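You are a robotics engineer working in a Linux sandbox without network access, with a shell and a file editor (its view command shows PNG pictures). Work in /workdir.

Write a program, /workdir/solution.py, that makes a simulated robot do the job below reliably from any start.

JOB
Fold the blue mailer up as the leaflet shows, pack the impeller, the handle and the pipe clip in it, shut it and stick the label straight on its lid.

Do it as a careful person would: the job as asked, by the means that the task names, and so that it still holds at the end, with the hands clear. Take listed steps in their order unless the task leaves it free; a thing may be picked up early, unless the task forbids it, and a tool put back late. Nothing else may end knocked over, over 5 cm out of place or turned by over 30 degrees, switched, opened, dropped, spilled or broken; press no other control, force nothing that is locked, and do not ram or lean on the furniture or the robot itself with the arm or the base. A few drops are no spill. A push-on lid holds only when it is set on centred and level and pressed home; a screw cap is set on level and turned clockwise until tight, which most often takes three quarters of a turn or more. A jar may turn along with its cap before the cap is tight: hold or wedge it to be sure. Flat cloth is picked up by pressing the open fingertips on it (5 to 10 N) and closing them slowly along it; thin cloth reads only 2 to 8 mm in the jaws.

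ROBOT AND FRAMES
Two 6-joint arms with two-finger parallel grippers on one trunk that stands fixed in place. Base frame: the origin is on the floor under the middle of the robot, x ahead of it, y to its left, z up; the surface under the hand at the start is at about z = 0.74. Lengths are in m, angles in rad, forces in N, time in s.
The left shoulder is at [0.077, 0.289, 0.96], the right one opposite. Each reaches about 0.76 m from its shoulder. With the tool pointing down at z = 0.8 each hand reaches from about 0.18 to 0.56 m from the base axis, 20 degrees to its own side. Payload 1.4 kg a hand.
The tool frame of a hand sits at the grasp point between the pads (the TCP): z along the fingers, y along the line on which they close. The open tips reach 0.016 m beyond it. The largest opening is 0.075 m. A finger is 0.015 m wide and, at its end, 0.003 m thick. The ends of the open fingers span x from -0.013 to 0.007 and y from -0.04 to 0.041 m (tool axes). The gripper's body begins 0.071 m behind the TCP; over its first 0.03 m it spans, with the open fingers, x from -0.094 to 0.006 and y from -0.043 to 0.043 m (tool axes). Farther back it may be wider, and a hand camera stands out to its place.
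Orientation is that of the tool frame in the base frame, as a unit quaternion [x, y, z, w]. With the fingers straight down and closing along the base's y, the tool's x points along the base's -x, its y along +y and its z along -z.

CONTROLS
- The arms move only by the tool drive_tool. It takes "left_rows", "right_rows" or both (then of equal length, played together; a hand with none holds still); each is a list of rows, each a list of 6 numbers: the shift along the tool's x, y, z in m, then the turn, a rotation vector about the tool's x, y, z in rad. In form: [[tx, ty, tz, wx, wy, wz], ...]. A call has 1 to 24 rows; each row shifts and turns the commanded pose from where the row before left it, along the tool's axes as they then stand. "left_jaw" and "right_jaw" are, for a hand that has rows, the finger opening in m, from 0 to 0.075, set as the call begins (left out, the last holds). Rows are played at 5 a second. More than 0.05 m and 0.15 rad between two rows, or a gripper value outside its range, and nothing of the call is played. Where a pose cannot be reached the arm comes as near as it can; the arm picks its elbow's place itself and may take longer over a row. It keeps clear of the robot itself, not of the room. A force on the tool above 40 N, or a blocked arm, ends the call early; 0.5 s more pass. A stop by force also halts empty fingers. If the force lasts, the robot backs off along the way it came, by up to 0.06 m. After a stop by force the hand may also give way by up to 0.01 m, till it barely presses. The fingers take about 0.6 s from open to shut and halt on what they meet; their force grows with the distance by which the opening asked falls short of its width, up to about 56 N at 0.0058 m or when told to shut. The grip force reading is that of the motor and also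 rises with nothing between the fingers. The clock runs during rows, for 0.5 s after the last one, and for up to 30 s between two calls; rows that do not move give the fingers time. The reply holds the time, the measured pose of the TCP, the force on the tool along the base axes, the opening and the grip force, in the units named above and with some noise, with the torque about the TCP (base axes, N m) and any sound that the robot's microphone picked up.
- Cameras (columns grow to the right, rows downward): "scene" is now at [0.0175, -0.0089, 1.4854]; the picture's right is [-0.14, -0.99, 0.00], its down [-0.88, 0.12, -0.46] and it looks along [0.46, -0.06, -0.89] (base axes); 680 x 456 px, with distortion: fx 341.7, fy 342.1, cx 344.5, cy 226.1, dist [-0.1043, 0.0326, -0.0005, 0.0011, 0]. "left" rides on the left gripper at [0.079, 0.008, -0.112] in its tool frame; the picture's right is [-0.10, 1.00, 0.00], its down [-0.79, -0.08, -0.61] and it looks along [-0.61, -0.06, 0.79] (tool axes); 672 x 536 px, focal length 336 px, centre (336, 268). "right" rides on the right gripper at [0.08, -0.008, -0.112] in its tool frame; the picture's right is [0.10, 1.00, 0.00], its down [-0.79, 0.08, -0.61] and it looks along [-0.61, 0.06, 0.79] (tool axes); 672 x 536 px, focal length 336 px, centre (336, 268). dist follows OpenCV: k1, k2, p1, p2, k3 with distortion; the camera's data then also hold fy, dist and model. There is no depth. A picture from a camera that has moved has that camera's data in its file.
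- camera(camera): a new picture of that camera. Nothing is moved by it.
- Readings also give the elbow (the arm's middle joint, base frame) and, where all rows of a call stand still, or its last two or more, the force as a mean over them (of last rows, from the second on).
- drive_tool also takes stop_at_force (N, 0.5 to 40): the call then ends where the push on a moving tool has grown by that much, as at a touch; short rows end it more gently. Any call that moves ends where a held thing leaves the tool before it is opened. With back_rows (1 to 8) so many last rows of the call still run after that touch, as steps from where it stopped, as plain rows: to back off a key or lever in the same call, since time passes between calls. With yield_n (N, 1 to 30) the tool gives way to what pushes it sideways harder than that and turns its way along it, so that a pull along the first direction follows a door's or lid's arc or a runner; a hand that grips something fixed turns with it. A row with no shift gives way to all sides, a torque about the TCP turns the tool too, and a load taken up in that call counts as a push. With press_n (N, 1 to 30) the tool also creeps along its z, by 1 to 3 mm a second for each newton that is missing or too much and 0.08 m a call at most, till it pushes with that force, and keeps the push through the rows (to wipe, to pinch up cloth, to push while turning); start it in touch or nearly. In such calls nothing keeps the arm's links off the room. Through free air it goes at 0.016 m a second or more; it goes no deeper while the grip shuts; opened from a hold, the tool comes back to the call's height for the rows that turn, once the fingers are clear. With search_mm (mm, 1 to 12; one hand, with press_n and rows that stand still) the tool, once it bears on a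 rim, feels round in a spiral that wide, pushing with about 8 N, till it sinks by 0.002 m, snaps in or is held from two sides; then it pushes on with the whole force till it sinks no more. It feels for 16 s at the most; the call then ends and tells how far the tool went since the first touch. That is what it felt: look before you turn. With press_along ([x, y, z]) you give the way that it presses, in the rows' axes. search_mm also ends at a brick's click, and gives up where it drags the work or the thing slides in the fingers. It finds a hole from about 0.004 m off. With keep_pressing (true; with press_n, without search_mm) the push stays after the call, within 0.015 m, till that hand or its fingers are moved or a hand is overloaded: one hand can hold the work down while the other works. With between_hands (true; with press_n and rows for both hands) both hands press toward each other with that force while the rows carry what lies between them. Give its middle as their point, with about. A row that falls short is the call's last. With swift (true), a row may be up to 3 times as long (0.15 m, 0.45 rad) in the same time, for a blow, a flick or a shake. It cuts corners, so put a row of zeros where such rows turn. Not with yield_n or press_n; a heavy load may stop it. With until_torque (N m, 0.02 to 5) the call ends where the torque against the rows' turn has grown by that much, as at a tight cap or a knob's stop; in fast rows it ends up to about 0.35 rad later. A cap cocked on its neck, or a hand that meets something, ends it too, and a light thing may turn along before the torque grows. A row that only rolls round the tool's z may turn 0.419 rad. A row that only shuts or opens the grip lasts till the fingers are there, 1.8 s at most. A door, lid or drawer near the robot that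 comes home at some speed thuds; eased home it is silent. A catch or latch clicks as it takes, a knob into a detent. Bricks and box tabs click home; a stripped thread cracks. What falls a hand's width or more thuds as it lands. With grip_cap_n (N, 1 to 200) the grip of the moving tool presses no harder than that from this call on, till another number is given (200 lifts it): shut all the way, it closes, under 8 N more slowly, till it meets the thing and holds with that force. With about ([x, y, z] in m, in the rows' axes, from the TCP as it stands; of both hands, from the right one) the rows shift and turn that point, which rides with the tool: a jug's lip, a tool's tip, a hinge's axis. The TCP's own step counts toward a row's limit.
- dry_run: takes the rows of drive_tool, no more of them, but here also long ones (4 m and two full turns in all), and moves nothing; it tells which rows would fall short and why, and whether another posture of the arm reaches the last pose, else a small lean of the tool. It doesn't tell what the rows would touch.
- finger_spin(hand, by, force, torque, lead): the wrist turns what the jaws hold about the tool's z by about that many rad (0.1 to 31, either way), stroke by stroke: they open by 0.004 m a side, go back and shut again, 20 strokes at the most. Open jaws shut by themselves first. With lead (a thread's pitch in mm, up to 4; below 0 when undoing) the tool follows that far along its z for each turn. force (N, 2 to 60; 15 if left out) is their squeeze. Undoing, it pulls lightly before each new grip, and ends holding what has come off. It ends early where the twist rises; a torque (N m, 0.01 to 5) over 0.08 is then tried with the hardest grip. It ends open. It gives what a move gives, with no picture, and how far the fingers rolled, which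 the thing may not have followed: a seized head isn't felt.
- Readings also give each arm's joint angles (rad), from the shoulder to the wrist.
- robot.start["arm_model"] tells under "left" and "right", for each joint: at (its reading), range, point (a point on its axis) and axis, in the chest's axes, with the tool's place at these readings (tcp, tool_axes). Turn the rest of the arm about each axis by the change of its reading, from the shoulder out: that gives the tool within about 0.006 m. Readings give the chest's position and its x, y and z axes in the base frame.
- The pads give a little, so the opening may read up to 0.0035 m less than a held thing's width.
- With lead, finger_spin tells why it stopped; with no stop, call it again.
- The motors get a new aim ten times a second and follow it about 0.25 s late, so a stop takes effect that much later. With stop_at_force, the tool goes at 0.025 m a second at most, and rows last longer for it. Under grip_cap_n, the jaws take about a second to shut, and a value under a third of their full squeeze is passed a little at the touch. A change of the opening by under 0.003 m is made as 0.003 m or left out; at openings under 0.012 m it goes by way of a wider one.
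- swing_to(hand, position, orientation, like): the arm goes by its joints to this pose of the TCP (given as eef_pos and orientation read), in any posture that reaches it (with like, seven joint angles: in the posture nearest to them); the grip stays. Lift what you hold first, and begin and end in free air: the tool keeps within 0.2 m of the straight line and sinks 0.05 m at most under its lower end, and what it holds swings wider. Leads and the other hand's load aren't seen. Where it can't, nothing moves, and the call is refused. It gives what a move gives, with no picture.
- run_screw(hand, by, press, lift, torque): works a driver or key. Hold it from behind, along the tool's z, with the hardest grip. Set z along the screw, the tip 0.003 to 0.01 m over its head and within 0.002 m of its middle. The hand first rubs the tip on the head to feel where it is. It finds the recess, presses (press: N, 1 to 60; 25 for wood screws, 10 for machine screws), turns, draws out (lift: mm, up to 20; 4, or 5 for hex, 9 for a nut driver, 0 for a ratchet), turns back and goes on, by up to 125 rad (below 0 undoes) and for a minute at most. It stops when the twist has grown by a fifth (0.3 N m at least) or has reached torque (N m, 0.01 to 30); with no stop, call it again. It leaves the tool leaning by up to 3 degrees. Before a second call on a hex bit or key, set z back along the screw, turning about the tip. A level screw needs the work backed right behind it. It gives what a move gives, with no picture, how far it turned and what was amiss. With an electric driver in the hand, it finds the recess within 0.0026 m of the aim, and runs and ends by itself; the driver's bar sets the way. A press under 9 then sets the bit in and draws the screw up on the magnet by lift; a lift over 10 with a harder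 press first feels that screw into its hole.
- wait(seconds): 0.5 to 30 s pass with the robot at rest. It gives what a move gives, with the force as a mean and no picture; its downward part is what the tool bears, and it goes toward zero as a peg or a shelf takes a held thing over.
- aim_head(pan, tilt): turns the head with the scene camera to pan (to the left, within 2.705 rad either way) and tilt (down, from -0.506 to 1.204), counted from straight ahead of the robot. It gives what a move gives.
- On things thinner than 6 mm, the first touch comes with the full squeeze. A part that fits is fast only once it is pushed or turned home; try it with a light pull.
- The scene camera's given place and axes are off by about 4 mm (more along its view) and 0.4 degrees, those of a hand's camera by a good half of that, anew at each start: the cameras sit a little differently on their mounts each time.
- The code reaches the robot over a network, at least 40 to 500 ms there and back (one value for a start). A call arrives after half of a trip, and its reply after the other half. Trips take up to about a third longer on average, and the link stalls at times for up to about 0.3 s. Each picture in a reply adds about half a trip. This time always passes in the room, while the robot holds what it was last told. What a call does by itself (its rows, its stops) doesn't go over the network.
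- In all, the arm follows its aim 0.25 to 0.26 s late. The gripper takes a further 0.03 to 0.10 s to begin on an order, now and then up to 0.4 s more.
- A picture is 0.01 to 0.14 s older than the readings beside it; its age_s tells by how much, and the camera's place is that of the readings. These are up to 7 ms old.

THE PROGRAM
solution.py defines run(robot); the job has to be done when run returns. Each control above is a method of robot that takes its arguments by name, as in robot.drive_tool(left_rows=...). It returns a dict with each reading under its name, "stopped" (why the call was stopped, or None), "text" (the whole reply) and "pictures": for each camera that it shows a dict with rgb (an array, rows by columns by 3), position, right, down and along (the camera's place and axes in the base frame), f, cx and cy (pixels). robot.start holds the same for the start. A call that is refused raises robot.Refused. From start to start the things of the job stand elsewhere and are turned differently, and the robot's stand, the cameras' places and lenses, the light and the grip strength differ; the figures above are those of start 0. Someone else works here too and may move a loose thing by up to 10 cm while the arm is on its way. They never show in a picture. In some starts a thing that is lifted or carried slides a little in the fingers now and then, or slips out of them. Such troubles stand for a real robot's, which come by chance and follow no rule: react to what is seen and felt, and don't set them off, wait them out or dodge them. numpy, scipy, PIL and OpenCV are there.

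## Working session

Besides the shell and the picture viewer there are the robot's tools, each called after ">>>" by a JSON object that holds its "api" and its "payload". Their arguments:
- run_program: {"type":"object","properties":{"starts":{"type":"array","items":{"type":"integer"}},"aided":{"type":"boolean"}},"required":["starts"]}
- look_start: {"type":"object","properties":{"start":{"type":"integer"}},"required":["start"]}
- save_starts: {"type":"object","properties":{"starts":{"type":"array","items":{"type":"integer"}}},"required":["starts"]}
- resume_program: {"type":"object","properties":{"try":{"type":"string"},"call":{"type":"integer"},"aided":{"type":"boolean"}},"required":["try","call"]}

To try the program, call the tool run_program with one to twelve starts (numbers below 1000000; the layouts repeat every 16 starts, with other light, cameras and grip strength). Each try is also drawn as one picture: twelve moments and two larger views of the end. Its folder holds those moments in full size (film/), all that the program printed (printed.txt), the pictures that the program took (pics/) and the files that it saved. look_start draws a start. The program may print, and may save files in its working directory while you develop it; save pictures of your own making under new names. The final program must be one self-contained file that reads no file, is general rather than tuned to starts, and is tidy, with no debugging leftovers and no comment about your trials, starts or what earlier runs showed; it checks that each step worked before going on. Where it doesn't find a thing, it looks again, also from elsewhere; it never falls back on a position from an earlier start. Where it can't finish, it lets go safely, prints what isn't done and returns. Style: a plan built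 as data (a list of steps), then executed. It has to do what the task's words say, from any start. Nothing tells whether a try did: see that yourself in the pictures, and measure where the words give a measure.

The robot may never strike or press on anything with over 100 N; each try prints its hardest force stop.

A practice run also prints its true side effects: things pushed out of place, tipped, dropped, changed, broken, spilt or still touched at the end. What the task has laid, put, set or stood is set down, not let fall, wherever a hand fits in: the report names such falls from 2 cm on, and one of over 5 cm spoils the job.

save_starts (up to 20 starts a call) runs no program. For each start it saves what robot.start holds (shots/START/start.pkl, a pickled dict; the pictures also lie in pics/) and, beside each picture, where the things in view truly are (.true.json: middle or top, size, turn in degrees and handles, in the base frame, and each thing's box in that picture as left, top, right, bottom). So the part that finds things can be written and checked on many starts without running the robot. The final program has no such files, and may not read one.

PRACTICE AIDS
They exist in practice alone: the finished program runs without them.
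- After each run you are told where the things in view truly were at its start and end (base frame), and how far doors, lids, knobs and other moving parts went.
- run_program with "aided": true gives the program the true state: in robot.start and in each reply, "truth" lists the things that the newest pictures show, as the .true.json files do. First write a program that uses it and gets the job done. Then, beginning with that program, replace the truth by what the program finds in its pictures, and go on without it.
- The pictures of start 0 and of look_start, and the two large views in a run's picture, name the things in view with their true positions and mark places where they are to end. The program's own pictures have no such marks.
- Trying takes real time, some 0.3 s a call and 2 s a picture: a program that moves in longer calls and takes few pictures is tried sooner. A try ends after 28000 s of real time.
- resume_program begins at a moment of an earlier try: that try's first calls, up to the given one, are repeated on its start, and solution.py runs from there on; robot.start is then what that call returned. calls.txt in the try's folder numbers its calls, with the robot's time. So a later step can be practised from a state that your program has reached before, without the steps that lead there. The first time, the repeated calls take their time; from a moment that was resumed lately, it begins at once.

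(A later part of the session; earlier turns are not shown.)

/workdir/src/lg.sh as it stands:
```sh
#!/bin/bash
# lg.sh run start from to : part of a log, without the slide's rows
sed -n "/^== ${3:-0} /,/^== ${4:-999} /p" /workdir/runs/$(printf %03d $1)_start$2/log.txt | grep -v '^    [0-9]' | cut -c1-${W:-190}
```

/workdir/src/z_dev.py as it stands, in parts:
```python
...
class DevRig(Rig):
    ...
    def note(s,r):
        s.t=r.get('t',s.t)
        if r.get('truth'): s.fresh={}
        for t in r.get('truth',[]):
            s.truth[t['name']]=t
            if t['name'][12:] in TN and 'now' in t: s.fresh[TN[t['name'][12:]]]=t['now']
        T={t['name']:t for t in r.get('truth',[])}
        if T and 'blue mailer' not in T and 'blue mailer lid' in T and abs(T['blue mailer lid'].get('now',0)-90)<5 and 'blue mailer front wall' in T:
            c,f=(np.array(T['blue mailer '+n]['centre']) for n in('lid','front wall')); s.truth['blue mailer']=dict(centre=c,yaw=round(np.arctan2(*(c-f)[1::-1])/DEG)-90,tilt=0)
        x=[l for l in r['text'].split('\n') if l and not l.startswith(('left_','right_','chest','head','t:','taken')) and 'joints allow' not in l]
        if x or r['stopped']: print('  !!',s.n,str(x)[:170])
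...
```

```bash
cd /workdir/src; W=170 ./lg.sh 94 0 18 23 | head -70; echo; W=170 ./lg.sh 94 1 19 21 | head -40
```

```text
== 18 curl_wall left 137 18 @354 t=849
up #364 l:[ -3.4  97.4 122.4] F[ 4  2 -2] j0.0/40 box(423,57,-2) e(-4,-0,0) back=85 lbe=88 li=6 lo=80 lt=7
== 19 wipe_wall left @366 t=877
wipe 57 48 [ 0.9 -0.  -4.6] #368 l:[-5.3 60.9 75.3] F[ 1  1 -1] j47.6/0 lbe=90 lfe=90 li=12 lo=90 lt=66
wipe 56 38 [ 1.5 -0.  -4.2] #370 l:[-5.1 62.2 59.8] F[-4  4  5] j37.8/1 li=14 lt=94
wipe 50 34 [ 2.5 -0.1 -2.3] #372 l:[-2.1 62.4 47.4] F[-4  4  5] j34.3/2 li=40
  !! 373 ['stopped in row 2 (left hand): the held thing left the tool; the commanded pose is now the measured one']
wipe 40 32 [ 6.  -0.2  1.8] #376 l:[ 1.3 63.7 33.2] F[0 1 5] j31.5/1 li=56
wipe 28 30 [11.  -0.4  6.2] #378 l:[ 8.5 67.3 20.7] F[-2  1  4] j28.7/1 li=65
wipe 20 30 [16.1 -0.6  8.5] #380 l:[14.1 68.2 16.1] F[-8  3  9] j28.7/2 li=67
wipe 19 30 [19.1 -0.7 10.4] #382 l:[16.3 67.3 15.9] F[-9  3  6] j28.7/2 box(425,56,-3) e(-4,0,1) 
== 20 lock_wall left @382 t=899
close #384 l:[15.8 72.9 19.7] F[ 3  2 -4] j8.8/35 box(425,55,-3,t1) e(-5,1,1) li=110 lt=70
press 20 #385 l:[ 9.  77.4 11.1] F[-1  0 28] j8.8/36 box(425,55,-3,t2) e(-4,1,1) 
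eased #387 l:[12.9 75.4 13.7] F[-4  0 27] j12.6/1 box(425,55,-3) e(-4,1,1) li=109
close #390 l:[16.7 74.1 25.8] F[ 1  3 -1] j8.8/39 
press 27 #391 l:[ 6.9 77.  13.6] F[-5  3 27] j8.8/39 
  !! 392 ['heard: click, click', 'stops so far: 1, the hardest at 40 N', 'stopped in row 2 (left hand): the force on the tool passed its limit at 40 N (the readings are f
  !! 393 ['stops so far: 1, the hardest at 40 N']
EXC 20 @393 the move was cut short: stopped in row 2 (left hand): the force on the tool passed its limit at 40 N (the read ['lock_wall', 'move', 'play']
Trouble in folding the left side wall: the move was cut short: stopped in row 2 (left hand): the force on the tool passed its limit at 40 N (the readings are from after t
  !! 394 ['stops so far: 1, the hardest at 40 N']
  !! 395 ['stops so far: 1, the hardest at 40 N']
  !! 396 ['stops so far: 1, the hardest at 40 N']
  !! 397 ['stops so far: 1, the hardest at 40 N']
  !! 398 ['stops so far: 1, the hardest at 40 N']
  !! 399 ['stops so far: 1, the hardest at 40 N']
  !! 400 ['stops so far: 1, the hardest at 40 N']
  !! 401 ['stops so far: 1, the hardest at 40 N']
  !! 402 ['stops so far: 1, the hardest at 40 N']
  !! 404 ['stops so far: 1, the hardest at 40 N']
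  !! 406 ['stops so far: 1, the hardest at 40 N']
  !! 407 ['stops so far: 1, the hardest at 40 N']
  !! 408 ['stops so far: 1, the hardest at 40 N']
  !! 410 ['stops so far: 1, the hardest at 40 N']
  !! 411 ['stops so far: 1, the hardest at 40 N']
stock front84/? back89/? lid0/? tuck0/0.9 lo88/89.6 lt19/94.0 li-1/85.4 lfe89/89.5 lbe77/89.5 lw6/7.2 ro-2/? rt2/? ri2/1.1 rfe-1/? rbe-7/? rw-1/? #411 box(418,55,-3) e(-1
== 10 step_back @411 t=976 l-res [-28.5 -45.6  12.8  -4.7 -37.1   8.2]
  !! 412 ['stops so far: 1, the hardest at 40 N']
  !! 413 ['stops so far: 1, the hardest at 40 N']
back #414 
== 11 move_on @414 t=979 l-res [-28.1 -45.4  13.9 -31.2 -37.  -13.9]
stroke left 9 [   0. -122.    3.] [ 0.  -2.6 -9.7] to [420.6  75.9] -3 #414 
  !! 415 ['stops so far: 1, the hardest at 40 N']
  !! 416 ['stops so far: 1, the hardest at 40 N']
  look417 left 20/118 jump 29 agree 0.97
  !! 419 ['stops so far: 1, the hardest at 40 N']
  !! 420 ['stops so far: 1, the hardest at 40 N']
  !! 421 ['stops so far: 1, the hardest at 40 N']
  !! 422 ['stops so far: 1, the hardest at 40 N']
  !! 423 ['stops so far: 1, the hardest at 40 N']
  !! 424 ['stops so far: 1, the hardest at 40 N']
  !! 425 ['stops so far: 1, the hardest at 40 N']
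  !! 426 ['stops so far: 1, the hardest at 40 N']
  end [-3.   8.3 -0. ] #426 
  !! 427 ['stops so far: 1, the hardest at 40 N']
  !! 428 ['stops so far: 1, the hardest at 40 N']
  !! 429 ['stops so far: 1, the hardest at 40 N']
  !! 430 ['stops so far: 1, the hardest at 40 N']
shoved #431 box(430,59,-19) e(-1,-3,-0) 
stroke right 0 [-84. -72.  50.] [ 2.6  0.  -9.7] to [506.4  36.9] 0 #431 
  !! 432 ['stops so far: 1, the hardest at 40 N']
  !! 434 ['stops so far: 1, the hardest at 40 N']
  !! 435 ['stops so far: 1, the hardest at 40 N']
  !! 436 ['stops so far: 1, the hardest at 40 N']
  !! 437 ['stops so far: 1, the hardest at 40 N']
  !! 438 ['stops so far: 1, the hardest at 40 N']
  !! 439 ['stops so far: 1, the hardest at 40 N']
  !! 440 ['stops so far: 1, the hardest at 40 N']
  !! 441 ['stops so far: 1, the hardest at 40 N']

== 19 wipe_wall left @357 t=796
wipe 57 48 [-3.   0.1 -5.3] #359 l:[ 0.9 62.8 76.4] F[1 2 0] j47.9/1 lbe=90 lfe=90 li=12 lo=90 lt=58
wipe 56 38 [-5.9  0.2 -6. ] #361 l:[ 0.9 65.  61.8] F[-2  4  3] j38.0/1 lbe=93 lfe=93 li=10 lt=89
  !! 362 ['stopped in row 6 (left hand): the held thing left the tool; the commanded pose is now the measured one']
wipe 50 34 [-4.9  0.2 -6.1] #365 l:[-2.4 65.9 50.6] F[-4  4  6] j32.7/2 lbe=90 lfe=90 li=32 lt=96
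wipe 40 32 [-0.8  0.  -2.6] #367 l:[ 0.7 66.8 34.2] F[0 3 5] j31.9/2 li=50
wipe 28 30 [ 5.6 -0.2  2. ] #369 l:[ 6.1 70.  20.4] F[0 0 5] j29.3/2 li=61
wipe 20 30 [ 9.4 -0.3  5.1] #371 l:[16.1 70.  14.8] F[-5  2  4] j29.3/3 li=63
wipe 19 30 [13.3 -0.5  7.9] #373 l:[16.6 69.6 14.3] F[-6  2  3] j29.3/2 
== 20 lock_wall left @373 t=816
close #375 l:[15.6 71.3 14.2] F[1 3 6] j21.3/28 box(415,71,-3) e(15,-1,1) lbe=92 lfe=92 li=88 lt=79
press 20 #376 l:[12.3 75.7 10.6] F[-3  3 30] j19.4/27 box(415,71,-3,t1) e(15,-1,1) lbe=90 lfe=90 li=92
eased #378 l:[12.  76.1 10.4] F[-3  4 33] j17.9/49 li=94 lt=76
close #381 l:[17.1 76.6 17.8] F[-1  2 -2] j8.7/35 box(415,70,-3) e(15,-0,1) li=111 lt=69
press 27 #382 l:[13.9 82.7 11.5] F[-12   4  32] j8.7/36 li=109 lt=71
  !! 383 ['heard: click, click', 'stops so far: 1, the hardest at 40 N', 'stopped in row 1 (left hand): the force on the tool passed its limit at 40 N (the readings are f
  !! 384 ['stops so far: 1, the hardest at 40 N']
EXC 20 @384 the move was cut short: stopped in row 1 (left hand): the force on the tool passed its limit at 40 N (the read ['lock_wall', 'move', 'play']
Trouble in folding the left side wall: the move was cut short: stopped in row 1 (left hand): the force on the tool passed its limit at 40 N (the readings are from after t
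  !! 385 ['stops so far: 1, the hardest at 40 N']
  !! 386 ['stops so far: 1, the hardest at 40 N']
  !! 387 ['stops so far: 1, the hardest at 40 N']
  !! 388 ['stops so far: 1, the hardest at 40 N']
  !! 389 ['stops so far: 1, the hardest at 40 N']
  !! 390 ['stops so far: 1, the hardest at 40 N']
  !! 391 ['stops so far: 1, the hardest at 40 N']
  !! 392 ['stops so far: 1, the hardest at 40 N']
  !! 393 ['stops so far: 1, the hardest at 40 N']
  !! 395 ['stops so far: 1, the hardest at 40 N']
  !! 397 ['stops so far: 1, the hardest at 40 N']
  !! 398 ['stops so far: 1, the hardest at 40 N']
  !! 399 ['stops so far: 1, the hardest at 40 N']
  !! 401 ['stops so far: 1, the hardest at 40 N']
  !! 402 ['stops so far: 1, the hardest at 40 N']
stock front84/? back88/? lid1/? tuck1/1.0 lo100/89.6 lt2/94.2 li2/85.2 lfe80/89.5 lbe88/89.5 lw7/7.1 ro-1/? rt2/? ri2/? rfe-0/? rbe-4/? rw-1/? #402 box(416,71,-3) e(16,-3
== 10 step_back @402 t=887
  !! 403 ['stops so far: 1, the hardest at 40 N']
  !! 404 ['stops so far: 1, the hardest at 40 N']
back #405 
== 11 move_on @405 t=890
```

```bash
cd /workdir/src; W=170 ./lg.sh 94 3 18 23 | head -50; cat b_arm.py
```

```text
== 18 curl_wall left 137 18 @341 t=689
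up #351 l:[ -2.1  95.9 117.9] F[ 3  1 -2] j0.0/40 box(417,60,0) e(-6,1,0) front=87 lfe=88 li=5 lo=82 lt=6
== 19 wipe_wall left @353 t=712
wipe 57 48 [-0.9 -0.  -3.2] #355 l:[-2.5 60.7 72.9] F[ 1  2 -1] j47.6/0 lbe=90 lfe=90 li=11 lo=90 lt=72
wipe 56 38 [-1.8 -0.  -3.9] #357 l:[-2.5 61.9 61.8] F[-3  5  5] j37.8/1 li=16 lt=92
wipe 50 34 [-1.9 -0.  -3. ] #359 l:[ 0.  61.8 49. ] F[-3  4  6] j34.3/2 li=41 lt=94
wipe 40 32 [ 0.8  0.  -0.2] #361 l:[ 2.9 63.7 35.4] F[0 1 6] j31.6/2 li=54 lt=96
wipe 28 30 [5.  0.  3.7] #363 l:[ 9.9 66.7 21.4] F[-1  1  4] j29.6/2 li=62 lt=98
wipe 20 30 [10.3  0.   5.5] #365 l:[14.2 67.7 17.1] F[-8  3  8] j30.0/3 
wipe 19 30 [12.6  0.   6.6] #367 l:[16.6 66.6 17.1] F[-8  2  7] j30.0/3 box(421,58,-1) e(-7,3,1) 
== 20 lock_wall left @367 t=724
close #369 l:[15.5 64.9 17.6] F[-2  3 10] j25.4/28 li=77 lt=87
press 20 #370 l:[10.5 68.1  9. ] F[-4  3 29] j24.6/31 
eased #372 l:[ 9.8 67.7  8.6] F[-4  3 30] j22.6/46 li=82 lt=84
close #375 l:[16.6 72.8 20.6] F[-1  2 -6] j8.6/32 li=110 lt=70
press 27 #376 l:[10.  77.5  8.5] F[-6  1 29] j8.6/33 
  !! 377 ['heard: click, click']
eased #378 l:[ 7.5 79.   4.9] F[-3  0 28] j12.9/0 back=87 li=88 lt=92
== 21 hold_wall left @379 t=743
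wall held #381 l:[17.6 75.4 24.6] F[2 0 0] j9.0/34 box(421,59,0) e(-7,2,-0) 
== 22 let_front_go right @381 t=746 l-res [  4.2 -44.8 -24.9  12.8   0.9  -4.3]
== 23 make_way @385 t=750
# ---------------------------------------------------------------- arms

JOINTS = [0, 1, 3, 4, 5, 6]
CHEST = np.array([0, 0, 0.96])
TIP = pose((0.002, 0, 0.016))
PALM = pose((0.006, 0, -0.068))
STIFFNESS = np.array([80, 80, 80, 10, 10, 10.0])
LAG_UP = np.array([5.7, 15, 12, 8, 9.5, 11.5]) * 1e-3
LAG_DOWN = np.array([-5.7, -21, -14, -13, -10.5, -10.5]) * 1e-3
MOST_GIVE = 0.135
STRAIGHT_ELBOW = 0.3
LEVER = np.array([0.35, 0.4, 0.4, 0.24, 0.18, 0.05])
FINGER = ((0.017, (-0.004, 0.008), (0, 0.004)), (-0.055, (-0.094, 0.009), (0, 0.025)))
HAND = np.array([(x, y, -0.078, 0.013) for x in (-0.083, -0.057, -0.031, -0.005) for y in (-0.032, 0, 0.032)]
                + [(-0.044, 0, -0.115, 0.032), (0.085, 0, -0.122, 0.033), (0.03, 0, -0.125, 0.015)])
PLINTH = np.array([0.16, 0.848])


class Arm:
    """Kinematics of one arm, and the commands that make up for its soft, rubbing joints."""

    def __init__(self, hand, start):
        model = start["arm_model"][hand]
        self.hand = hand
        self.home = np.array(model["at"])[JOINTS]
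        self.limits = np.array(model["range"])[JOINTS]
        self.limits[2, 0] = STRAIGHT_ELBOW
        self.points = np.array(model["point"])[JOINTS] + CHEST
        self.axes = np.array(model["axis"])[JOINTS]
        self.axes /= np.linalg.norm(self.axes, axis=1)[:, None]
        u, _, v = np.linalg.svd(np.array(model["tool_axes"]).T)
        self.tool = pose(np.array(model["tcp"]) + CHEST, u @ v)
        self.offset = np.zeros(6)
        self.lag_up, self.lag_down = LAG_UP.copy(), LAG_DOWN.copy()
        self.read(start)
        self.resync()

    def resync(self):
        self.sent, self.wanted = self.q.copy(), self.q.copy()
        self.way, self.load = np.zeros(6), np.zeros(6)

    def chain(self, q):
        """The TCP's pose, and a point and the axis of each joint."""
        m, points, axes = np.eye(4), [], []
        for point, axis, angle in zip(self.points, self.axes, q - self.home):
            points.append(carry(m, point))
            axes.append(m[:3, :3] @ axis)
            m = m @ pivot(point, axis * angle)
        return m @ self.tool, np.array(points), np.array(axes)

    def jacobian(self, q, at=np.eye(4)):
        m, points, axes = self.chain(q)
        m = m @ at
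        return m, np.vstack([np.cross(axes, m[:3, 3] - points).T, axes.T])

    def read(self, reply):
        q = np.array(reply[self.hand + "_joint angles"])[JOINTS]
        m, jac = self.jacobian(q)
        miss = reply[self.hand + "_eef_pos"] - m[:3, 3]
        self.q = q + jac[:3].T @ np.linalg.solve(jac[:3] @ jac[:3].T + 0.03 * np.eye(3), miss)
        self.force = np.array(reply[self.hand + "_force"])
        self.jaw = reply[self.hand + "_gripper_width"]
        self.squeeze = reply[self.hand + "_grasp_force"]

    @property
    def tip(self):
        """Where the fingertips truly are."""
        return self.chain(self.q + self.offset)[0] @ TIP

    @property
    def goal(self):
        """Where the fingertips were last meant to be."""
        return self.chain(self.wanted + self.offset)[0] @ TIP

    def solve(self, target, q):
        """Joint readings near q that put the fingertips at target, or None. At a joint's end the tool leans a little."""
        low, high = (self.limits + [0.06, -0.06]).T
        for k in range(50):
            weight = np.repeat([1, 0.2 if k < 12 else 0.015], 3)
            m, jac = self.jacobian(q + self.offset, TIP)
            miss = np.r_[target[:3, 3] - m[:3, 3], turn_of(target[:3, :3] @ m[:3, :3].T)]
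            if np.linalg.norm(weight * miss) < 3e-5 and k < 12:
                return q
            jac, free = weight[:, None] * jac, np.ones(6)
            for _ in range(2):
                step = np.linalg.solve((jac * free).T @ (jac * free) + 1e-5 * np.eye(6), (jac * free).T @ (weight * miss))
                free *= ~(((q <= low) & (step < 0)) | ((q >= high) & (step > 0)))
            if k > 12 and np.abs(step).max() < 1e-3:
                break
            q = np.clip(q + step * min(1, 0.4 / np.abs(step).max()), low, high)
        return q if np.linalg.norm(miss[:3]) < 1.5 * MM and np.linalg.norm(miss[3:]) < 16 * DEG else None

    def posture(self, target, q=None):
        """Joint readings that put the fingertips exactly at target, found from q or else from scratch, or None."""
        out = target[:3, 3] - self.points[0]
        guesses = [(-SIGN[self.hand] * np.arctan2(out[1], out[0]), 0.5, 1.5, 1.0, 1.57, roll) for roll in (0, 1.4, -1.4)]
        weight = np.repeat([1, 0.2], 3)
        for q in np.array(guesses if q is None else [q]):
            last = np.inf
            for k in range(25):
                m, jac = self.jacobian(q + self.offset, TIP)
                miss, jac = weight * np.r_[(target - m)[:3, 3], turn_of(target @ inverse(m))], weight[:, None] * jac
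                if np.linalg.norm(miss) < 3e-4:
                    return q
                if k > 4 and np.linalg.norm(miss) > 0.9 * last:
                    break
                step, last = np.linalg.solve(jac.T @ jac + 1e-4 * np.eye(6), jac.T @ miss), np.linalg.norm(miss)
                q = np.clip(q + step * min(1, 0.6 / np.abs(step).max()), *(self.limits + [0.06, -0.06]).T)
        return None

    def commands(self, path, forces, contact=TIP):
        """Joint commands that take the fingertips along the path while the hand pushes with the given forces."""
        q, way, out = self.wanted, self.way, []
        for target, force in zip(path, forces):
            before, q = q, self.solve(target, q)
            if q is None:
                raise Trouble(f"the {self.hand} hand can't reach {np.round(target[:3, 3], 3).tolist()}")
            way = np.where(np.abs(q - before) > 4e-4, np.sign(q - before), way)
            lag = (self.lag_up * (1 + way) + self.lag_down * (1 - way)) / 2
            jac = self.jacobian(q, contact)[1][:3]
            load = jac.T @ force / STIFFNESS
            load /= max(1, np.linalg.norm(jac @ load) / MOST_GIVE)
            out.append(np.clip(q + lag + load, *(self.limits + [0.02, -0.02]).T))
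        self.wanted, self.way, self.load = q, way, load
        return out

    def learn(self, before):
        """Note how far each joint trailed, and turn back those that ran too far."""
        lag, miss = self.sent - self.load - self.q, self.wanted - self.q
        slid = (miss * self.way > 0) | ((self.q - before) * self.way > 0.0015)
        up = np.clip(lag, LAG_UP - 0.012, LAG_UP + 0.015)
        down = np.clip(lag, LAG_DOWN - 0.015, LAG_DOWN + 0.012)
        self.lag_up = np.where(slid & (self.way > 0), up, self.lag_up)
        self.lag_down = np.where(slid & (self.way < 0), down, self.lag_down)
        self.way = np.where(np.abs(miss) * LEVER > 0.0004, np.sign(miss), self.way)

    def shortfall(self):
        """By how much the fingertips push harder than was allowed for, reckoned from their miss."""
        jac = self.jacobian(self.q, TIP)[1][:3]
        return np.linalg.solve(jac @ (jac / STIFFNESS).T, jac @ (self.wanted - self.q))

    def step(self, a, b):
        m = inverse(self.chain(a)[0]) @ self.chain(b)[0]
        return np.r_[m[:3, 3], turn_of(m)]

    def balls(self, q, jaw):
        """Middles and radii of balls that stand for the arm and the hand, but for the fingertips."""
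        m, points, axes = self.chain(q + self.offset)
        fingers = [(0.004 - k * 1.25 * d, s * (jaw / 2 + 0.2 * d), 0.016 - d, 0.003 + 0.07 * d)
                   for d in (0.025, 0.04, 0.055, 0.07) for k in (0, 0.33, 0.67, 1) for s in (1, -1)]
        hand = np.vstack([fingers, HAND])
        links = [np.linspace(a, b, n) for a, b, n in zip(points[1:], points[2:], (6, 8, 3, 3))]
        links = np.vstack(links + [points[k] + np.outer((1, -1), axes[k]) * 0.027 for k in (3, 4)])
        return np.vstack([carry(m, hand[:, :3]), links]), np.r_[hand[:, 3], np.full(len(links), 0.037)]

    def hulls(self):
        """Corner points of the convex parts of the hand and the arm."""
        m, points, _ = self.chain(self.q + self.offset)
        parts = [[(x, s * (self.jaw / 2 + y), z) for z, xs, ys in FINGER for x in xs for y in ys] for s in (1, -1)]
        half = max(0.046, self.jaw / 2 + 0.026)
        parts.append([(x, y, z) for x in (-0.094, 0.01) for y in (-half, half) for z in (-0.1, -0.053)])
        parts = [carry(m, np.array(part)) for part in parts]
        ball = np.array([(x, y, z) for x in (-1, 1) for y in (-1, 1) for z in (-1, 1)]) * 0.033
        ends = [carry(m, np.array([-0.044, 0, -0.1])), *points[:0:-1]]
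        parts += [np.vstack([a + ball, b + ball]) for a, b in zip(ends, ends[1:])]
        lens = carry(m, np.array([0.085, 0, -0.12]))
        return parts, np.vstack([lens + 0.7 * ball, ends[0] + 0.5 * ball])
```

```bash
cd /workdir/src; sed -i "s/grep -v '^    \[0-9\]'/grep -v '^    [0-9]' | grep -v \"^  !! [0-9]* \\\\[.stops so far[^,]*,[^,]*N.\\\\]$\"/" lg.sh; cat lg.sh; sed -i "s/and 'joints allow' not in l/and 'joints allow' not in l and 'stops so far' not in l/" z_dev.py
for s in 0 1 2 3 4 5 7 9 11 13 15; do echo "--- $s"; awk '/^== .* lock_wall/{p=1;print;next} /^==/{p=0} p' ../runs/094_start$s/log.txt | grep -v "\['stops so far[^]]*N'\]$" | grep -v '^Trouble\|^stock' | sed 's/box([^)]*) e([^)]*)//' | cut -c1-110 | head -24; done
```

```text
#!/bin/bash
# lg.sh run start from to : part of a log, without the slide's rows
sed -n "/^== ${3:-0} /,/^== ${4:-999} /p" /workdir/runs/$(printf %03d $1)_start$2/log.txt | grep -v '^    [0-9]' | grep -v "^  !! [0-9]* \[.stops so far[^,]*,[^,]*N.\]$" | cut -c1-${W:-190}
--- 0
== 20 lock_wall left @382 t=899
close #384 l:[15.8 72.9 19.7] F[ 3  2 -4] j8.8/35  li=110 lt=70
press 20 #385 l:[ 9.  77.4 11.1] F[-1  0 28] j8.8/36  
eased #387 l:[12.9 75.4 13.7] F[-4  0 27] j12.6/1  li=109
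close #390 l:[16.7 74.1 25.8] F[ 1  3 -1] j8.8/39 
press 27 #391 l:[ 6.9 77.  13.6] F[-5  3 27] j8.8/39 
  !! 392 ['heard: click, click', 'stops so far: 1, the hardest at 40 N', 'stopped in row 2 (left hand): the fo
EXC 20 @393 the move was cut short: stopped in row 2 (left hand): the force on the tool passed its limit at 40
--- 1
== 20 lock_wall left @373 t=816
close #375 l:[15.6 71.3 14.2] F[1 3 6] j21.3/28  lbe=92 lfe=92 li=88 lt=79
press 20 #376 l:[12.3 75.7 10.6] F[-3  3 30] j19.4/27  lbe=90 lfe=90 li=92
eased #378 l:[12.  76.1 10.4] F[-3  4 33] j17.9/49 li=94 lt=76
close #381 l:[17.1 76.6 17.8] F[-1  2 -2] j8.7/35  li=111 lt=69
press 27 #382 l:[13.9 82.7 11.5] F[-12   4  32] j8.7/36 li=109 lt=71
  !! 383 ['heard: click, click', 'stops so far: 1, the hardest at 40 N', 'stopped in row 1 (left hand): the fo
EXC 20 @384 the move was cut short: stopped in row 1 (left hand): the force on the tool passed its limit at 40
== 20 lock_wall left @747 t=1634
close #749 l:[21.9 81.5 17.6] F[2 4 3] j8.7/33  li=87
press 20 #750 l:[19.9 87.  14.3] F[-8  1 26] j8.7/33 
  !! 751 ['stops so far: 2, the hardest at 40 N', 'stopped in row 1 (left hand): the force on the tool passed 
EXC 20 @752 the move was cut short: stopped in row 1 (left hand): the force on the tool passed its limit at 40
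--- 2
== 20 lock_wall left @508 t=1077
close #510 l:[18.3 81.1 20.1] F[ 1  7 -5] j9.4/32  li=111 lt=69
press 20 #511 l:[14.9 83.3 15.2] F[-8  4 25] j9.4/32  
  !! 512 ['heard: click, click', 'stops so far: 1, the hardest at 46 N']
eased #513 l:[15.  82.1 13. ] F[-4  1 23] j13.4/1 li=88 lt=93
== 28 lock_wall right @593 t=1240 r-res [-17.4  34.7 -27.  -66.7   2.6 -20.4]
close #595 r:[ 16.6 -83.6  22.5] F[ 0 -1  3] j8.9/35  ri=106 rt=74
press 20 #596 r:[ 16.7 -88.4  18. ] F[ 1  1 20] j8.6/34 
  !! 597 ['heard: click, click', 'stops so far: 1, the hardest at 46 N']
eased #598 r:[ 16.7 -87.8  16.2] F[ 1  1 18] j12.5/0 ri=88 rt=91
--- 3
== 20 lock_wall left @367 t=724
close #369 l:[15.5 64.9 17.6] F[-2  3 10] j25.4/28 li=77 lt=87
press 20 #370 l:[10.5 68.1  9. ] F[-4  3 29] j24.6/31 
eased #372 l:[ 9.8 67.7  8.6] F[-4  3 30] j22.6/46 li=82 lt=84
close #375 l:[16.6 72.8 20.6] F[-1  2 -6] j8.6/32 li=110 lt=70
press 27 #376 l:[10.  77.5  8.5] F[-6  1 29] j8.6/33 
  !! 377 ['heard: click, click']
eased #378 l:[ 7.5 79.   4.9] F[-3  0 28] j12.9/0 back=87 li=88 lt=92
== 28 lock_wall right @459 t=888 r-res [-22.7  31.9 -17.2 -46.4  14.3 -17.2]
close #461 r:[ 16.8 -77.5  22.8] F[2 1 1] j9.0/28  ri=107 rt=73
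press 20 #462 r:[ 13.4 -81.3  14. ] F[ 2  3 19] j8.6/33 
  !! 463 ['heard: click, click']
eased #464 r:[ 12.7 -81.5  11.9] F[ 1  4 18] j12.5/0  ri=89 rt=91
--- 4
== 20 lock_wall left @526 t=1110
close #528 l:[15.6 67.5 16.6] F[-2  4 10] j24.6/27 li=78 lt=87
press 20 #529 l:[10.8 69.4  9. ] F[-5  4 33] j24.2/28 
eased #531 l:[10.8 69.7  8.9] F[-8  6 34] j23.3/47 li=81 lt=85
close #534 l:[16.5 75.2 19.1] F[-1  3 -3] j8.8/30 li=110 lt=70
press 27 #535 l:[ 9.8 80.9  8.8] F[-6  1 32] j8.8/30 li=108 lt=72
  !! 536 ['heard: click, click']
eased #537 l:[ 9.1 80.5  6.3] F[-5  0 30] j12.8/0 back=88 li=88 lt=91
== 28 lock_wall right @614 t=1276 l-res [  6.4  -7.4 -10.4 -47.8 -23.  -16.4] r-res [-12.   49.4 -21.  -62.3  
close #616 r:[ 15.6 -78.8  27.2] F[-1 -6  2] j15.0/21  rfe=91 ri=104 rt=70
press 20 #617 r:[ 13.6 -84.9  20.4] F[-2 -1 23] j9.0/34 rbe=90 ri=110
  !! 618 ['heard: click, click']
eased #619 r:[ 14.2 -84.3  18.5] F[-1  1 20] j13.0/0 ri=88 rt=92
--- 5
== 20 lock_wall left @411 t=797 l-res [-20.6  20.8 -27.2 -45.5  26.2 -17.5]
close #413 l:[16.4 71.1 20.8] F[-1  5 -6] j8.6/32  li=110 lt=70
press 20 #414 l:[13.3 75.3 14.6] F[-7  3 24] j9.0/32 
  !! 415 ['heard: click, click']
eased #416 l:[13.7 75.  12.5] F[-4  1 21] j12.9/0 back=87 li=89 lt=91
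== 28 lock_wall right @495 t=942 r-res [-12.4  17.8 -11.3 -49.4   0.1 -15. ]
close #497 r:[ 20.9 -79.6  19. ] F[-2 -6  2] j9.0/35  ri=106 rt=74
press 20 #498 r:[ 18.4 -83.4  12.3] F[-3 -4 23] j9.0/35 
  !! 499 ['heard: click, click']
eased #500 r:[ 18.8 -82.7  10.4] F[-1  0 22] j12.9/0 ri=87 rt=92
--- 7
== 20 lock_wall left @456 t=1037
close #458 l:[16.2 67.1 15.9] F[ 0  4 10] j24.9/30 li=78 lt=87
press 20 #459 l:[ 9.8 69.4  9.7] F[-3  4 31] j23.5/29  front=86
eased #461 l:[ 9.7 70.2  9.3] F[-3  6 32] j22.0/47 li=81
  !! 462 ['stops so far: 2, the hardest at 40 N', 'stopped in row 5 (left hand): the held thing left the tool;
close #466 l:[16.7 76.2 17.6] F[-4  4  3] j8.4/38  back=87 li=110 lt=70
press 27 #467 l:[11.6 80.   9.7] F[-9  0 35] j8.7/39 li=108 lt=72
  !! 468 ['heard: click, click', 'stops so far: 2, the hardest at 40 N']
eased #469 l:[11.4 79.1  7.5] F[-8  0 32] j12.5/0 li=86 lt=93
== 28 lock_wall right @553 t=1241 r-res [-17.3  23.8 -16.5 -51.1   5.4 -15.7]
close #555 r:[ 17.2 -78.2  21.6] F[-2 -4 -2] j8.7/31  ri=107 rt=74
press 20 #556 r:[ 15.7 -81.9  15.5] F[-3 -6 22] j9.0/32 
  !! 557 ['heard: click, click', 'stops so far: 2, the hardest at 40 N']
eased #558 r:[ 16.5 -81.   13.9] F[-1 -1 21] j13.0/0 back=88 ri=88 rt=91
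--- 9
== 20 lock_wall left @345 t=802 l-res [-10.5  91.2  -9.4  43.8  23.6 -12. ] r-res [  53.7  -11.2   -7.3   85.7
close #347 l:[20.5 61.7 44.1] F[-4  4 -2] j30.7/28 back=65 li=111
press 20 #348 l:[15.2 61.2 35.6] F[-11   5  26] j30.7/27 
eased #350 l:[14.8 62.9 35. ] F[-13   5  26] j26.9/48 li=114
close #353 l:[19.1 64.6 43.6] F[-3  2 -4] j26.6/33  
press 27 #354 l:[11.2 64.6 31.1] F[-13   3  32] j26.6/33 
eased #356 l:[11.3 65.2 31. ] F[-12   3  32] j25.6/46 
close #359 l:[17.9 64.6 43.5] F[-3  2 -2] j26.2/34  back=66 lt=39
press 33 #360 l:[ 9.5 65.7 30.8] F[-11   4  33] j26.2/34 
eased #362 l:[ 9.8 66.6 30.6] F[-12   2  32] j25.3/46 
left #366 l:[ 11.7 155.7 126.9] F[ 1 -1 -3] j74.9/0  back=68 front=79 lbe=83 lfe=81 li=68 lo=51 lt=33 lw=47
EXC 20 @366 the tabs of the left wall didn't click ['lock_wall']
  look379 left 80/132 jump 15 agree 0.97
  look384 right 170/195 jump 13 agree 0.97
--- 11
== 20 lock_wall left @362 t=764
close #364 l:[15.2 74.4 21. ] F[2 5 2] j10.2/18  li=110 lt=70
press 20 #365 l:[10.2 78.6 14.6] F[ 0  0 25] j8.6/31 
  !! 366 ['heard: click, click']
eased #367 l:[10.6 77.2 12.7] F[-1  2 23] j12.5/0  li=90 lt=90
== 28 lock_wall right @443 t=924 l-res [  9.3 -27.9 -18.6 -50.6 -46.7 -16.7] r-res [-11.   25.4 -16.6 -45.5  1
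close #445 r:[ 22.1 -80.8  20. ] F[ 0 -1  0] j8.9/32  ri=108 rt=72
press 20 #446 r:[ 18.3 -83.8  11.3] F[-4 -5 24] j9.2/33  
  !! 447 ['heard: click, click']
eased #448 r:[ 18.9 -82.8   9.3] F[-2 -1 23] j13.2/1 ri=87 rt=93
--- 13
== 20 lock_wall left @384 t=854
close #386 l:[18.1 67.1 16.1] F[-1  5  8] j23.1/28  li=84 lt=82
press 20 #387 l:[12.  70.6  8.2] F[-1  3 29] j21.1/31 li=88 lt=80
eased #389 l:[11.7 71.9  7.7] F[-2  4 29] j18.5/34 li=94 lt=76
close #392 l:[19.4 74.1 19.5] F[ 2  2 -4] j8.5/40 li=110 lt=70
press 27 #393 l:[ 9.7 79.4  5.8] F[ 0  1 29] j8.6/40 
  !! 394 ['heard: click, click']
eased #395 l:[10.  79.2  3.9] F[ 0  0 27] j12.5/0 li=87 lt=92
== 28 lock_wall right @473 t=1036 r-res [-16.8  31.7 -24.5 -50.8   8.  -15.3]
close #475 r:[ 14.6 -81.7  21.6] F[2 0 0] j8.7/33  ri=107 rt=74
press 20 #476 r:[ 12.3 -85.8  15.8] F[ 2  2 19] j8.7/33  
  !! 477 ['heard: click, click']
eased #478 r:[ 11.5 -84.8  14.4] F[ 0  1 18] j12.7/0 ri=88 rt=91
--- 15
== 20 lock_wall left @519 t=1175
close #521 l:[21.  66.5 18.1] F[-4  7  8] j18.1/28 lbe=93 li=96 lt=74
press 20 #522 l:[17.1 70.5 13. ] F[-9  4 25] j8.9/30 lbe=90 li=109 lt=71
  !! 523 ['heard: click, click']
eased #524 l:[16.7 68.9 10.7] F[-5  2 24] j12.7/0  li=90 lt=89
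== 28 lock_wall right @598 t=1340 l-res [  37.6  -18.1    1.3  -20.1 -108.7  -61.7] r-res [ -36.   114.4   25.
  !! 599 ['stopped in row 7 (right hand): the held thing left the tool; the commanded pose is now the measured
close #602 r:[ 18.8 -89.   68.9] F[-5 -3  9] j2.7/34  ri=2 rt=10
  !! 603 ['right hand out of reach, approached as far as the arm can: row 1 (row 1: the arm would meet the oth
EXC 28 @603 the move was cut short: out of reach ['lock_wall', 'move', 'play']
  !! 604 ['right hand out of reach, approached as far as the arm can: row 1 (row 1: the arm would meet the oth
  !! 607 ['left hand out of reach, approached as far as the arm can: row 1 (row 1: the arm would meet the othe
```

```bash
cd /workdir/src; W=200 ./lg.sh 94 9 12 20 | head -70
```

```text
== 12 raise_front right @219 t=511
tipped #226 l:[172.9   9.2 112. ] F[-5  2  2] j0.0/36 box(417,86,-1,t20) e(-6,-3,0) back=57 lbe=-10 rbe=-10
fork #229 r:[-89.  -45.1  45.8] F[1 0 2] j56.3/0 
  !! 230 ['stopped in row 3 (right hand): the held thing left the tool; the commanded pose is now the measured one']
shut #235 r:[-77.7 -38.5  61.3] F[-1 -1 -1] j3.2/15 box(412,92,-3,t12) e(-1,-9,2) back=70 front=41
down #238 r:[-72.7 -39.5  37.2] F[-3 -2  6] j3.2/16 box(417,93,-2) e(-6,-10,1) front=53
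over #241 r:[-34.2 -38.   45.8] F[-3 -2  5] j2.9/15 box(424,95,-2) e(-13,-12,1) front=97
  measure front likely 55 -> 55.9+-0.6 true 55.4 #244 box(416,94,-1) e(5,-3,-0) front=55
== 13 hold_front right @244 t=578
held #254 r:[-53.1 -27.5  35.6] F[-3 -2  9] j2.2/51 box(418,97,-2) e(2,-1,-0) back=73 front=84
== 14 right_back left @254 t=594
  arc 102 now 103 b0 shift[ 0.2  0.1 -3.3] #262 l:[ 26.3  56.7 201.5] F[ 1 -1 -3] j0.0/37 back=96 lid=13
  measure back likely 86 -> 96.2+-1.5 true 91.0 #265 back=91
== 15 fold_ear left back @265 t=623
  arc 146 now 148 b-2 shift[-1.9 -1.3  3.3] #280 l:[31.8 58.1 20.6] F[-4  0  3] j0.0/36 box(418,97,-2) e(4,-2,-0) back=78 lbe=139
  measure left back ear likely 85 -> None true 82.9 #286 box(418,97,-2) e(6,-2,-0) lbe=83
== 16 fold_ear left front @286 t=674
  arc 148 now 151 b-0 shift[ 0.4  1.3 -3.4] #300 l:[-29.8  55.9  34.7] F[-2  2  2] j0.0/36 box(421,95,-3) e(4,-1,0) lfe=137
  measure left front ear likely 87 -> 81.2+-1.7 true 81.3 #305 lfe=81
== 17 right_back left @305 t=722
  arc 103 now 103 b1 shift[ 1.9  2.3 -3.5] #314 l:[ 27.1  57.3 201.9] F[ 0 -1 -2] j0.0/36 back=92 lid=15
  measure back likely 86 -> 99.2+-1.5 true 91.7 #317 
== 18 curl_wall left 137 18 @317 t=752
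  look320 left 119/245 jump 1 agree 0.97
up #327 l:[ -5.6 110.3 113. ] F[ 3  5 -3] j0.0/37 box(424,87,-5) e(3,1,2) back=69 lfe=87 lo=78 lw=55
== 19 wipe_wall left @329 t=779
wipe 57 48 [ 0.8 -0.1 -4.7] #331 l:[-5.4 60.8 75.4] F[ 0  2 -2] j48.0/0 box(424,87,-4) e(4,1,0) back=63 lbe=98 lfe=98 li=14 lo=91 lt=63 lw=49
wipe 56 38 [ 0.7 -0.  -6.3] #333 l:[-3.8 61.  63.2] F[-6  5  9] j38.4/2 lfe=110 li=50 lt=58
wipe 50 34 [ 1.4 -0.1 -4.4] #335 l:[-1.4 61.7 47.4] F[-5  4  8] j34.2/3 lbe=92 lfe=90 li=94 lt=45
  !! 336 ['stopped in row 3 (left hand): the held thing left the tool; the commanded pose is now the measured one']
wipe 40 32 [ 3.  -0.2 -5.9] #339 l:[ 1.6 62.9 42.6] F[-6  4 17] j31.7/7 box(427,86,-5) e(4,1,1) lbe=90 li=106 lt=39
wipe 28 30 [ -3.    0.4 -13.7] #341 l:[ 8.2 65.1 41.1] F[-9  2 19] j31.0/12 box(448,80,-6) e(-1,1,1) front=80 li=109 lo=89
wipe 20 30 [-12.5   1.7 -20. ] #343 l:[15.  65.2 40.7] F[-15   4  21] j31.4/13 box(472,67,-10) e(-6,3,2) front=76 lt=37
wipe 19 30 [-18.2   2.7 -20. ] #345 l:[17.9 62.3 39.8] F[-19   5  23] j31.4/14 box(484,57,-12) e(-8,4,2) 
== 20 lock_wall left @345 t=802 l-res [-10.5  91.2  -9.4  43.8  23.6 -12. ] r-res [  53.7  -11.2   -7.3   85.7 -160.7  -16.3]
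== 12 raise_front right @404 t=942
== 13 hold_front right @404 t=942
  look413 right 46/78 jump 5 agree 0.99
held #414 r:[-55.5 -21.8  42.5] F[-3 -3 10] j2.6/51 box(433,85,-2) e(3,-3,1) back=74 front=82
== 14 right_back left @414 t=962
  arc 102 now 102 b3 shift[-0.8  0.6 -4.9] #422 l:[ 28.8  57.7 204.4] F[ 1 -2 -2] j0.0/35 box(433,86,-2,t3) e(3,-3,1) back=86 front=85 lw=8 lid=20 tuck=-10
  measure back likely 86 -> 90.4+-1.7 true 82.3 #425 box(433,86,-2) e(4,-3,0) back=82 front=82 lid=14
== 15 fold_ear left back @425 t=991
== 16 fold_ear left front @425 t=991
  arc 118 now 97 b6 shift[ -3.9 -25.   19.4] #441 l:[-12.6  86.7  44.3] F[0 7 0] j0.0/35 box(437,72,-5) e(2,0,1) lbe=104 lfe=110 lo=92 lw=26
  measure left front ear likely 53 -> 25.7+-1.8 true 81.8 #447 box(437,72,-5) e(6,-2,0) lbe=83 lfe=82 lo=53
  look450 left 51/104 jump 1 agree 0.98
  arc 50 now 28 b-9 shift[ 25.  -12.4 -10.7] #463 l:[-51.5 112.   41.9] F[-12   5   8] j0.0/35 box(479,51,-12) e(-3,3,2) front=77 lo=58
  measure left front ear likely 10 -> None true 81.1 #469 box(471,66,-7) e(-4,-1,1) lo=49
  arc 28 now 16 b-2 shift[25.  -2.8  1.5] #483 l:[-56.5 120.2  37.6] F[-11   0   2] j0.0/35 box(478,57,-11) e(-5,3,2) back=81 lo=45
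  measure left front ear likely 2 -> None true 81.1 #489 box(470,68,-6) e(-1,-1,-0) li=58 lo=50 lt=25
EXC 16 @489 the left front ear springs back to 2 degrees ['fold_ear']
Trouble in folding the left side wall: the left front ear springs back to 2 degrees.
  look502 left 73/131 jump 2 agree 0.98
stock front56/? back79/? lid6/? tuck-1/-9.4 lo46/49.4 lt51/25.0 li50/58.5 lfe6/81.0 lbe84/82.6 lw49/26.6 ro7/? rt-6/? ri2/? rfe2/? rbe-16/? rw-0/? #506 box(483,70,-4) e(-3,-2,0) 
== 10 step_back @506 t=1199
back #509 
== 11 move_on @509 t=1202
stroke left 9 [   0. -122.    3.] [ 5.   0.  -8.7] to [420.5  79.9] -4 #509 
  end [ 2.7 -0.4 -0. ] #517 
shoved #521 box(443,79,-9) e(2,-2,1) 
stroke left 9 [   0. -122.    3.] [ 0.  -2.6 -9.7] to [421.1  81.3] -8 #521 
  end [-13.    4.9   0.2] #532 
shoved #537 box(422,87,-13) e(5,-1,0) 
stroke right 3 [ -69. -205.    0.] [ 1.3  2.2 -9.7] to [445.3  79.5] 0 #537 
  end [ 2.8  0.5 -0.1] #549 
shoved #553 box(434,85,-4) e(5,-1,0) 
stroke left 9 [   0. -122.    3.] [ 0.  -2.6 -9.7] to [420.5  79.9] -4 #553 
  end [-9.2  0.8  0.1] #564 
shoved #569 box(422,84,-7) e(5,-2,0) 
```

```bash
cd /workdir/src; W=200 ./lg.sh 94 15 21 28 | head -60
```

```text
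== 21 hold_wall left @525 t=1186
wall held #527 l:[19.7 73.9 20.6] F[2 0 0] j8.6/36 box(429,73,-4,t2) e(5,7,2) front=87
== 22 let_front_go right @527 t=1190 l-res [  7.3 -48.1 -20.3   7.3 -29.9  13.5]
== 23 make_way @531 t=1194
carried #534 l:[20.8 75.3 14.5] F[-2 -1  8] j8.6/36 box(389,185,-4,t2) e(4,10,3) 
== 24 fold_ear right back @534 t=1202 l-res [  0.6   0.6  -4.5 -52.8  -1.8  -3.5]
  arc 140 now 148 b-0 shift[-2.8 -1.7 -4.2] #547 r:[ 32.8 -57.1  28.4] F[-2 -4  2] j0.0/38 box(389,186,-5,t2) e(4,10,3) rbe=150
  measure right back ear likely 85 -> 87.3+-1.0 true 88.7 #552 box(390,186,-5,t2) e(5,11,3) rbe=89
== 25 fold_ear right front @552 t=1248 l-res [  6.3  -1.9  -3.8 -47.4   5.3   3.5]
  arc 148 now 148 b-1 shift[-0.2 -1.2 -0.5] #567 r:[-33.2 -57.6  37.2] F[-3 -3  2] j0.0/39 box(391,187,-4,t3) e(4,10,2) rfe=145
  measure right front ear likely 85 -> 85.5+-1.0 true 86.1 #572 box(391,187,-4,t2) e(6,13,1) rfe=86
== 26 curl_wall right 90 15 @572 t=1294 l-res [  7.9  -4.6  -2.  -43.5   3.    1.6]
up #582 r:[ -1.8 -91.  122.5] F[ 0 -1 -3] j0.0/39 box(392,185,-3,t4) e(6,21,1) rfe=89 ri=5 ro=87 rt=6
== 27 wipe_wall right @584 t=1322 l-res [  7.3  -5.   -2.4 -42.   -6.4  -5.5]
wipe 57 48 [-3.6  0.  -6.6] #586 r:[ -1.4 -71.6  78.5] F[-4 -9  6] j47.8/2 box(397,200,-1) e(4,18,1) lt=91 ri=1 ro=90
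wipe 56 38 [ -5.    0.  -13.3] #588 r:[ -1.8 -72.7  71.9] F[ -5 -11   9] j38.1/2 box(396,201,-1) e(5,17,1) rt=8
wipe 50 34 [ -4.1   0.  -20. ] #590 r:[ -2.  -73.   66.7] F[ -6 -12  13] j34.8/3 
wipe 40 32 [ -2.6   0.  -20. ] #592 r:[  1.6 -74.9  65.2] F[ -9 -10  16] j32.4/4 box(400,205,0) e(3,17,1) rbe=90
wipe 28 30 [  1.1   0.2 -20. ] #594 r:[  5.7 -77.9  63.4] F[-10  -4  24] j30.2/5 box(404,207,2) e(2,18,1) rt=11
wipe 20 30 [  0.6   0.2 -20. ] #596 r:[ 14.2 -77.1  64.4] F[-14  -7  22] j30.0/5 box(412,214,7) e(-1,17,-1) rt=14
wipe 19 30 [ -3.4  -0.3 -20. ] #598 r:[ 26.3 -76.9  64.2] F[-14  -9  20] j30.0/4 box(421,218,12) e(-8,17,-5) ri=4
== 28 lock_wall right @598 t=1340 l-res [  37.6  -18.1    1.3  -20.1 -108.7  -61.7] r-res [ -36.   114.4   25.1 -117.9 -140.2   25.9]
== 21 hold_wall left @616 t=1382 r-res [  81.8  -29.8 -304.3  271.4  100.    33.1]
wall gripped #623 l:[-32.3  79.4  44.1] F[-1  0  2] j8.9/36 box(421,266,3,t1) e(-1,12,2) rbe=89 rfe=86
== 22 let_front_go right @625 t=1396 l-res [ -8.2  26.8   9.  -44.4  -5.2  -8.3] r-res [  82.3  -28.6 -306.7  271.   101.6   35.2]
== 23 make_way @625 t=1396 l-res [ -8.2  26.8   9.  -44.4  -5.2  -8.3] r-res [  82.3  -28.6 -306.7  271.   101.6   35.2]
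carried #628 l:[-32.2  82.2  43.9] F[-6  1 20] j8.9/36 box(391,201,-1) e(3,5,2) 
== 24 fold_ear right back @628 t=1402 l-res [ -5.1  50.1   5.3 -91.8   9.6  -9.2] r-res [  82.2  -27.9 -307.9  271.   101.7   35.2]
== 25 fold_ear right front @628 t=1402 l-res [ -5.1  50.1   5.3 -91.8   9.6  -9.2] r-res [  82.2  -27.9 -307.9  271.   101.7   35.2]
== 26 curl_wall right 90 15 @628 t=1402 l-res [ -5.1  50.1   5.3 -91.8   9.6  -9.2] r-res [  82.2  -27.9 -307.9  271.   101.7   35.2]
  !! 629 ['the right wrist leant on something, up to 30 N', 'stops so far: 1', 'stopped in row 20 (right hand): the arm was blocked; the commanded pose is now the measured one']
  !! 630 ['stops so far: 1']
EXC 26 @630 the move was cut short: stopped in row 20 (right hand): the arm was blocked; the commanded pose is now the mea ['curl_wall', 'move', 'play']
Trouble in folding the right side wall: the move was cut short: stopped in row 20 (right hand): the arm was blocked; the commanded pose is now the measured one.
  !! 631 ['stops so far: 1']
  !! 632 ['stops so far: 1']
  !! 633 ['stops so far: 1']
  !! 634 ['stops so far: 1']
  !! 635 ['stops so far: 1']
  !! 636 ['stops so far: 1']
  !! 637 ['stops so far: 1']
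  !! 638 ['stops so far: 1']
  !! 640 ['stops so far: 1']
  !! 642 ['stops so far: 1']
  !! 643 ['stops so far: 1']
  !! 644 ['stops so far: 1']
  look645 right 103/185 jump 6 agree 0.96
  !! 646 ['stops so far: 1']
  !! 647 ['stops so far: 1']
stock front89/87.7 back85/88.5 lid5/-0.1 tuck1/1.1 lo89/89.6 lt90/89.2 li90/90.2 lfe89/89.5 lbe89/89.5 lw8/6.0 ro46/? rt3/? ri2/? rfe91/? rbe94/? rw4/? #647 box(376,208,12) e(2,7,1) lid=-0
== 21 hold_wall left @647 t=1456 r-res [-24.1 -29.8  55.7 -40.7 -38.6   1.2]
  !! 648 ['stops so far: 1']
  !! 649 ['stops so far: 1']
  !! 651 ["left hand out of reach, approached as far as the arm can: row 2 (row 2: the arm would meet the robot's body; short by 0.003 m and 0.0 rad)", 'stops so far: 1']
EXC 21 @651 the move was cut short: out of reach ['hold_wall', 'grip_wall', 'move']
Trouble in folding the right side wall: the move was cut short: out of reach.
  !! 652 ['stops so far: 1']
  !! 653 ['stops so far: 1']
  !! 654 ["left hand out of reach, approached as far as the arm can: row 1 (row 1: the arm would meet the robot's body; short by 0.021 m and 0.0 rad)", 'stops so far: 1']
  !! 655 ["left hand out of reach, approached as far as the arm can: row 1 (row 1: the arm would meet the robot's body; short by 0.03 m and 0.035 rad)", 'stops so far: 1']
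```

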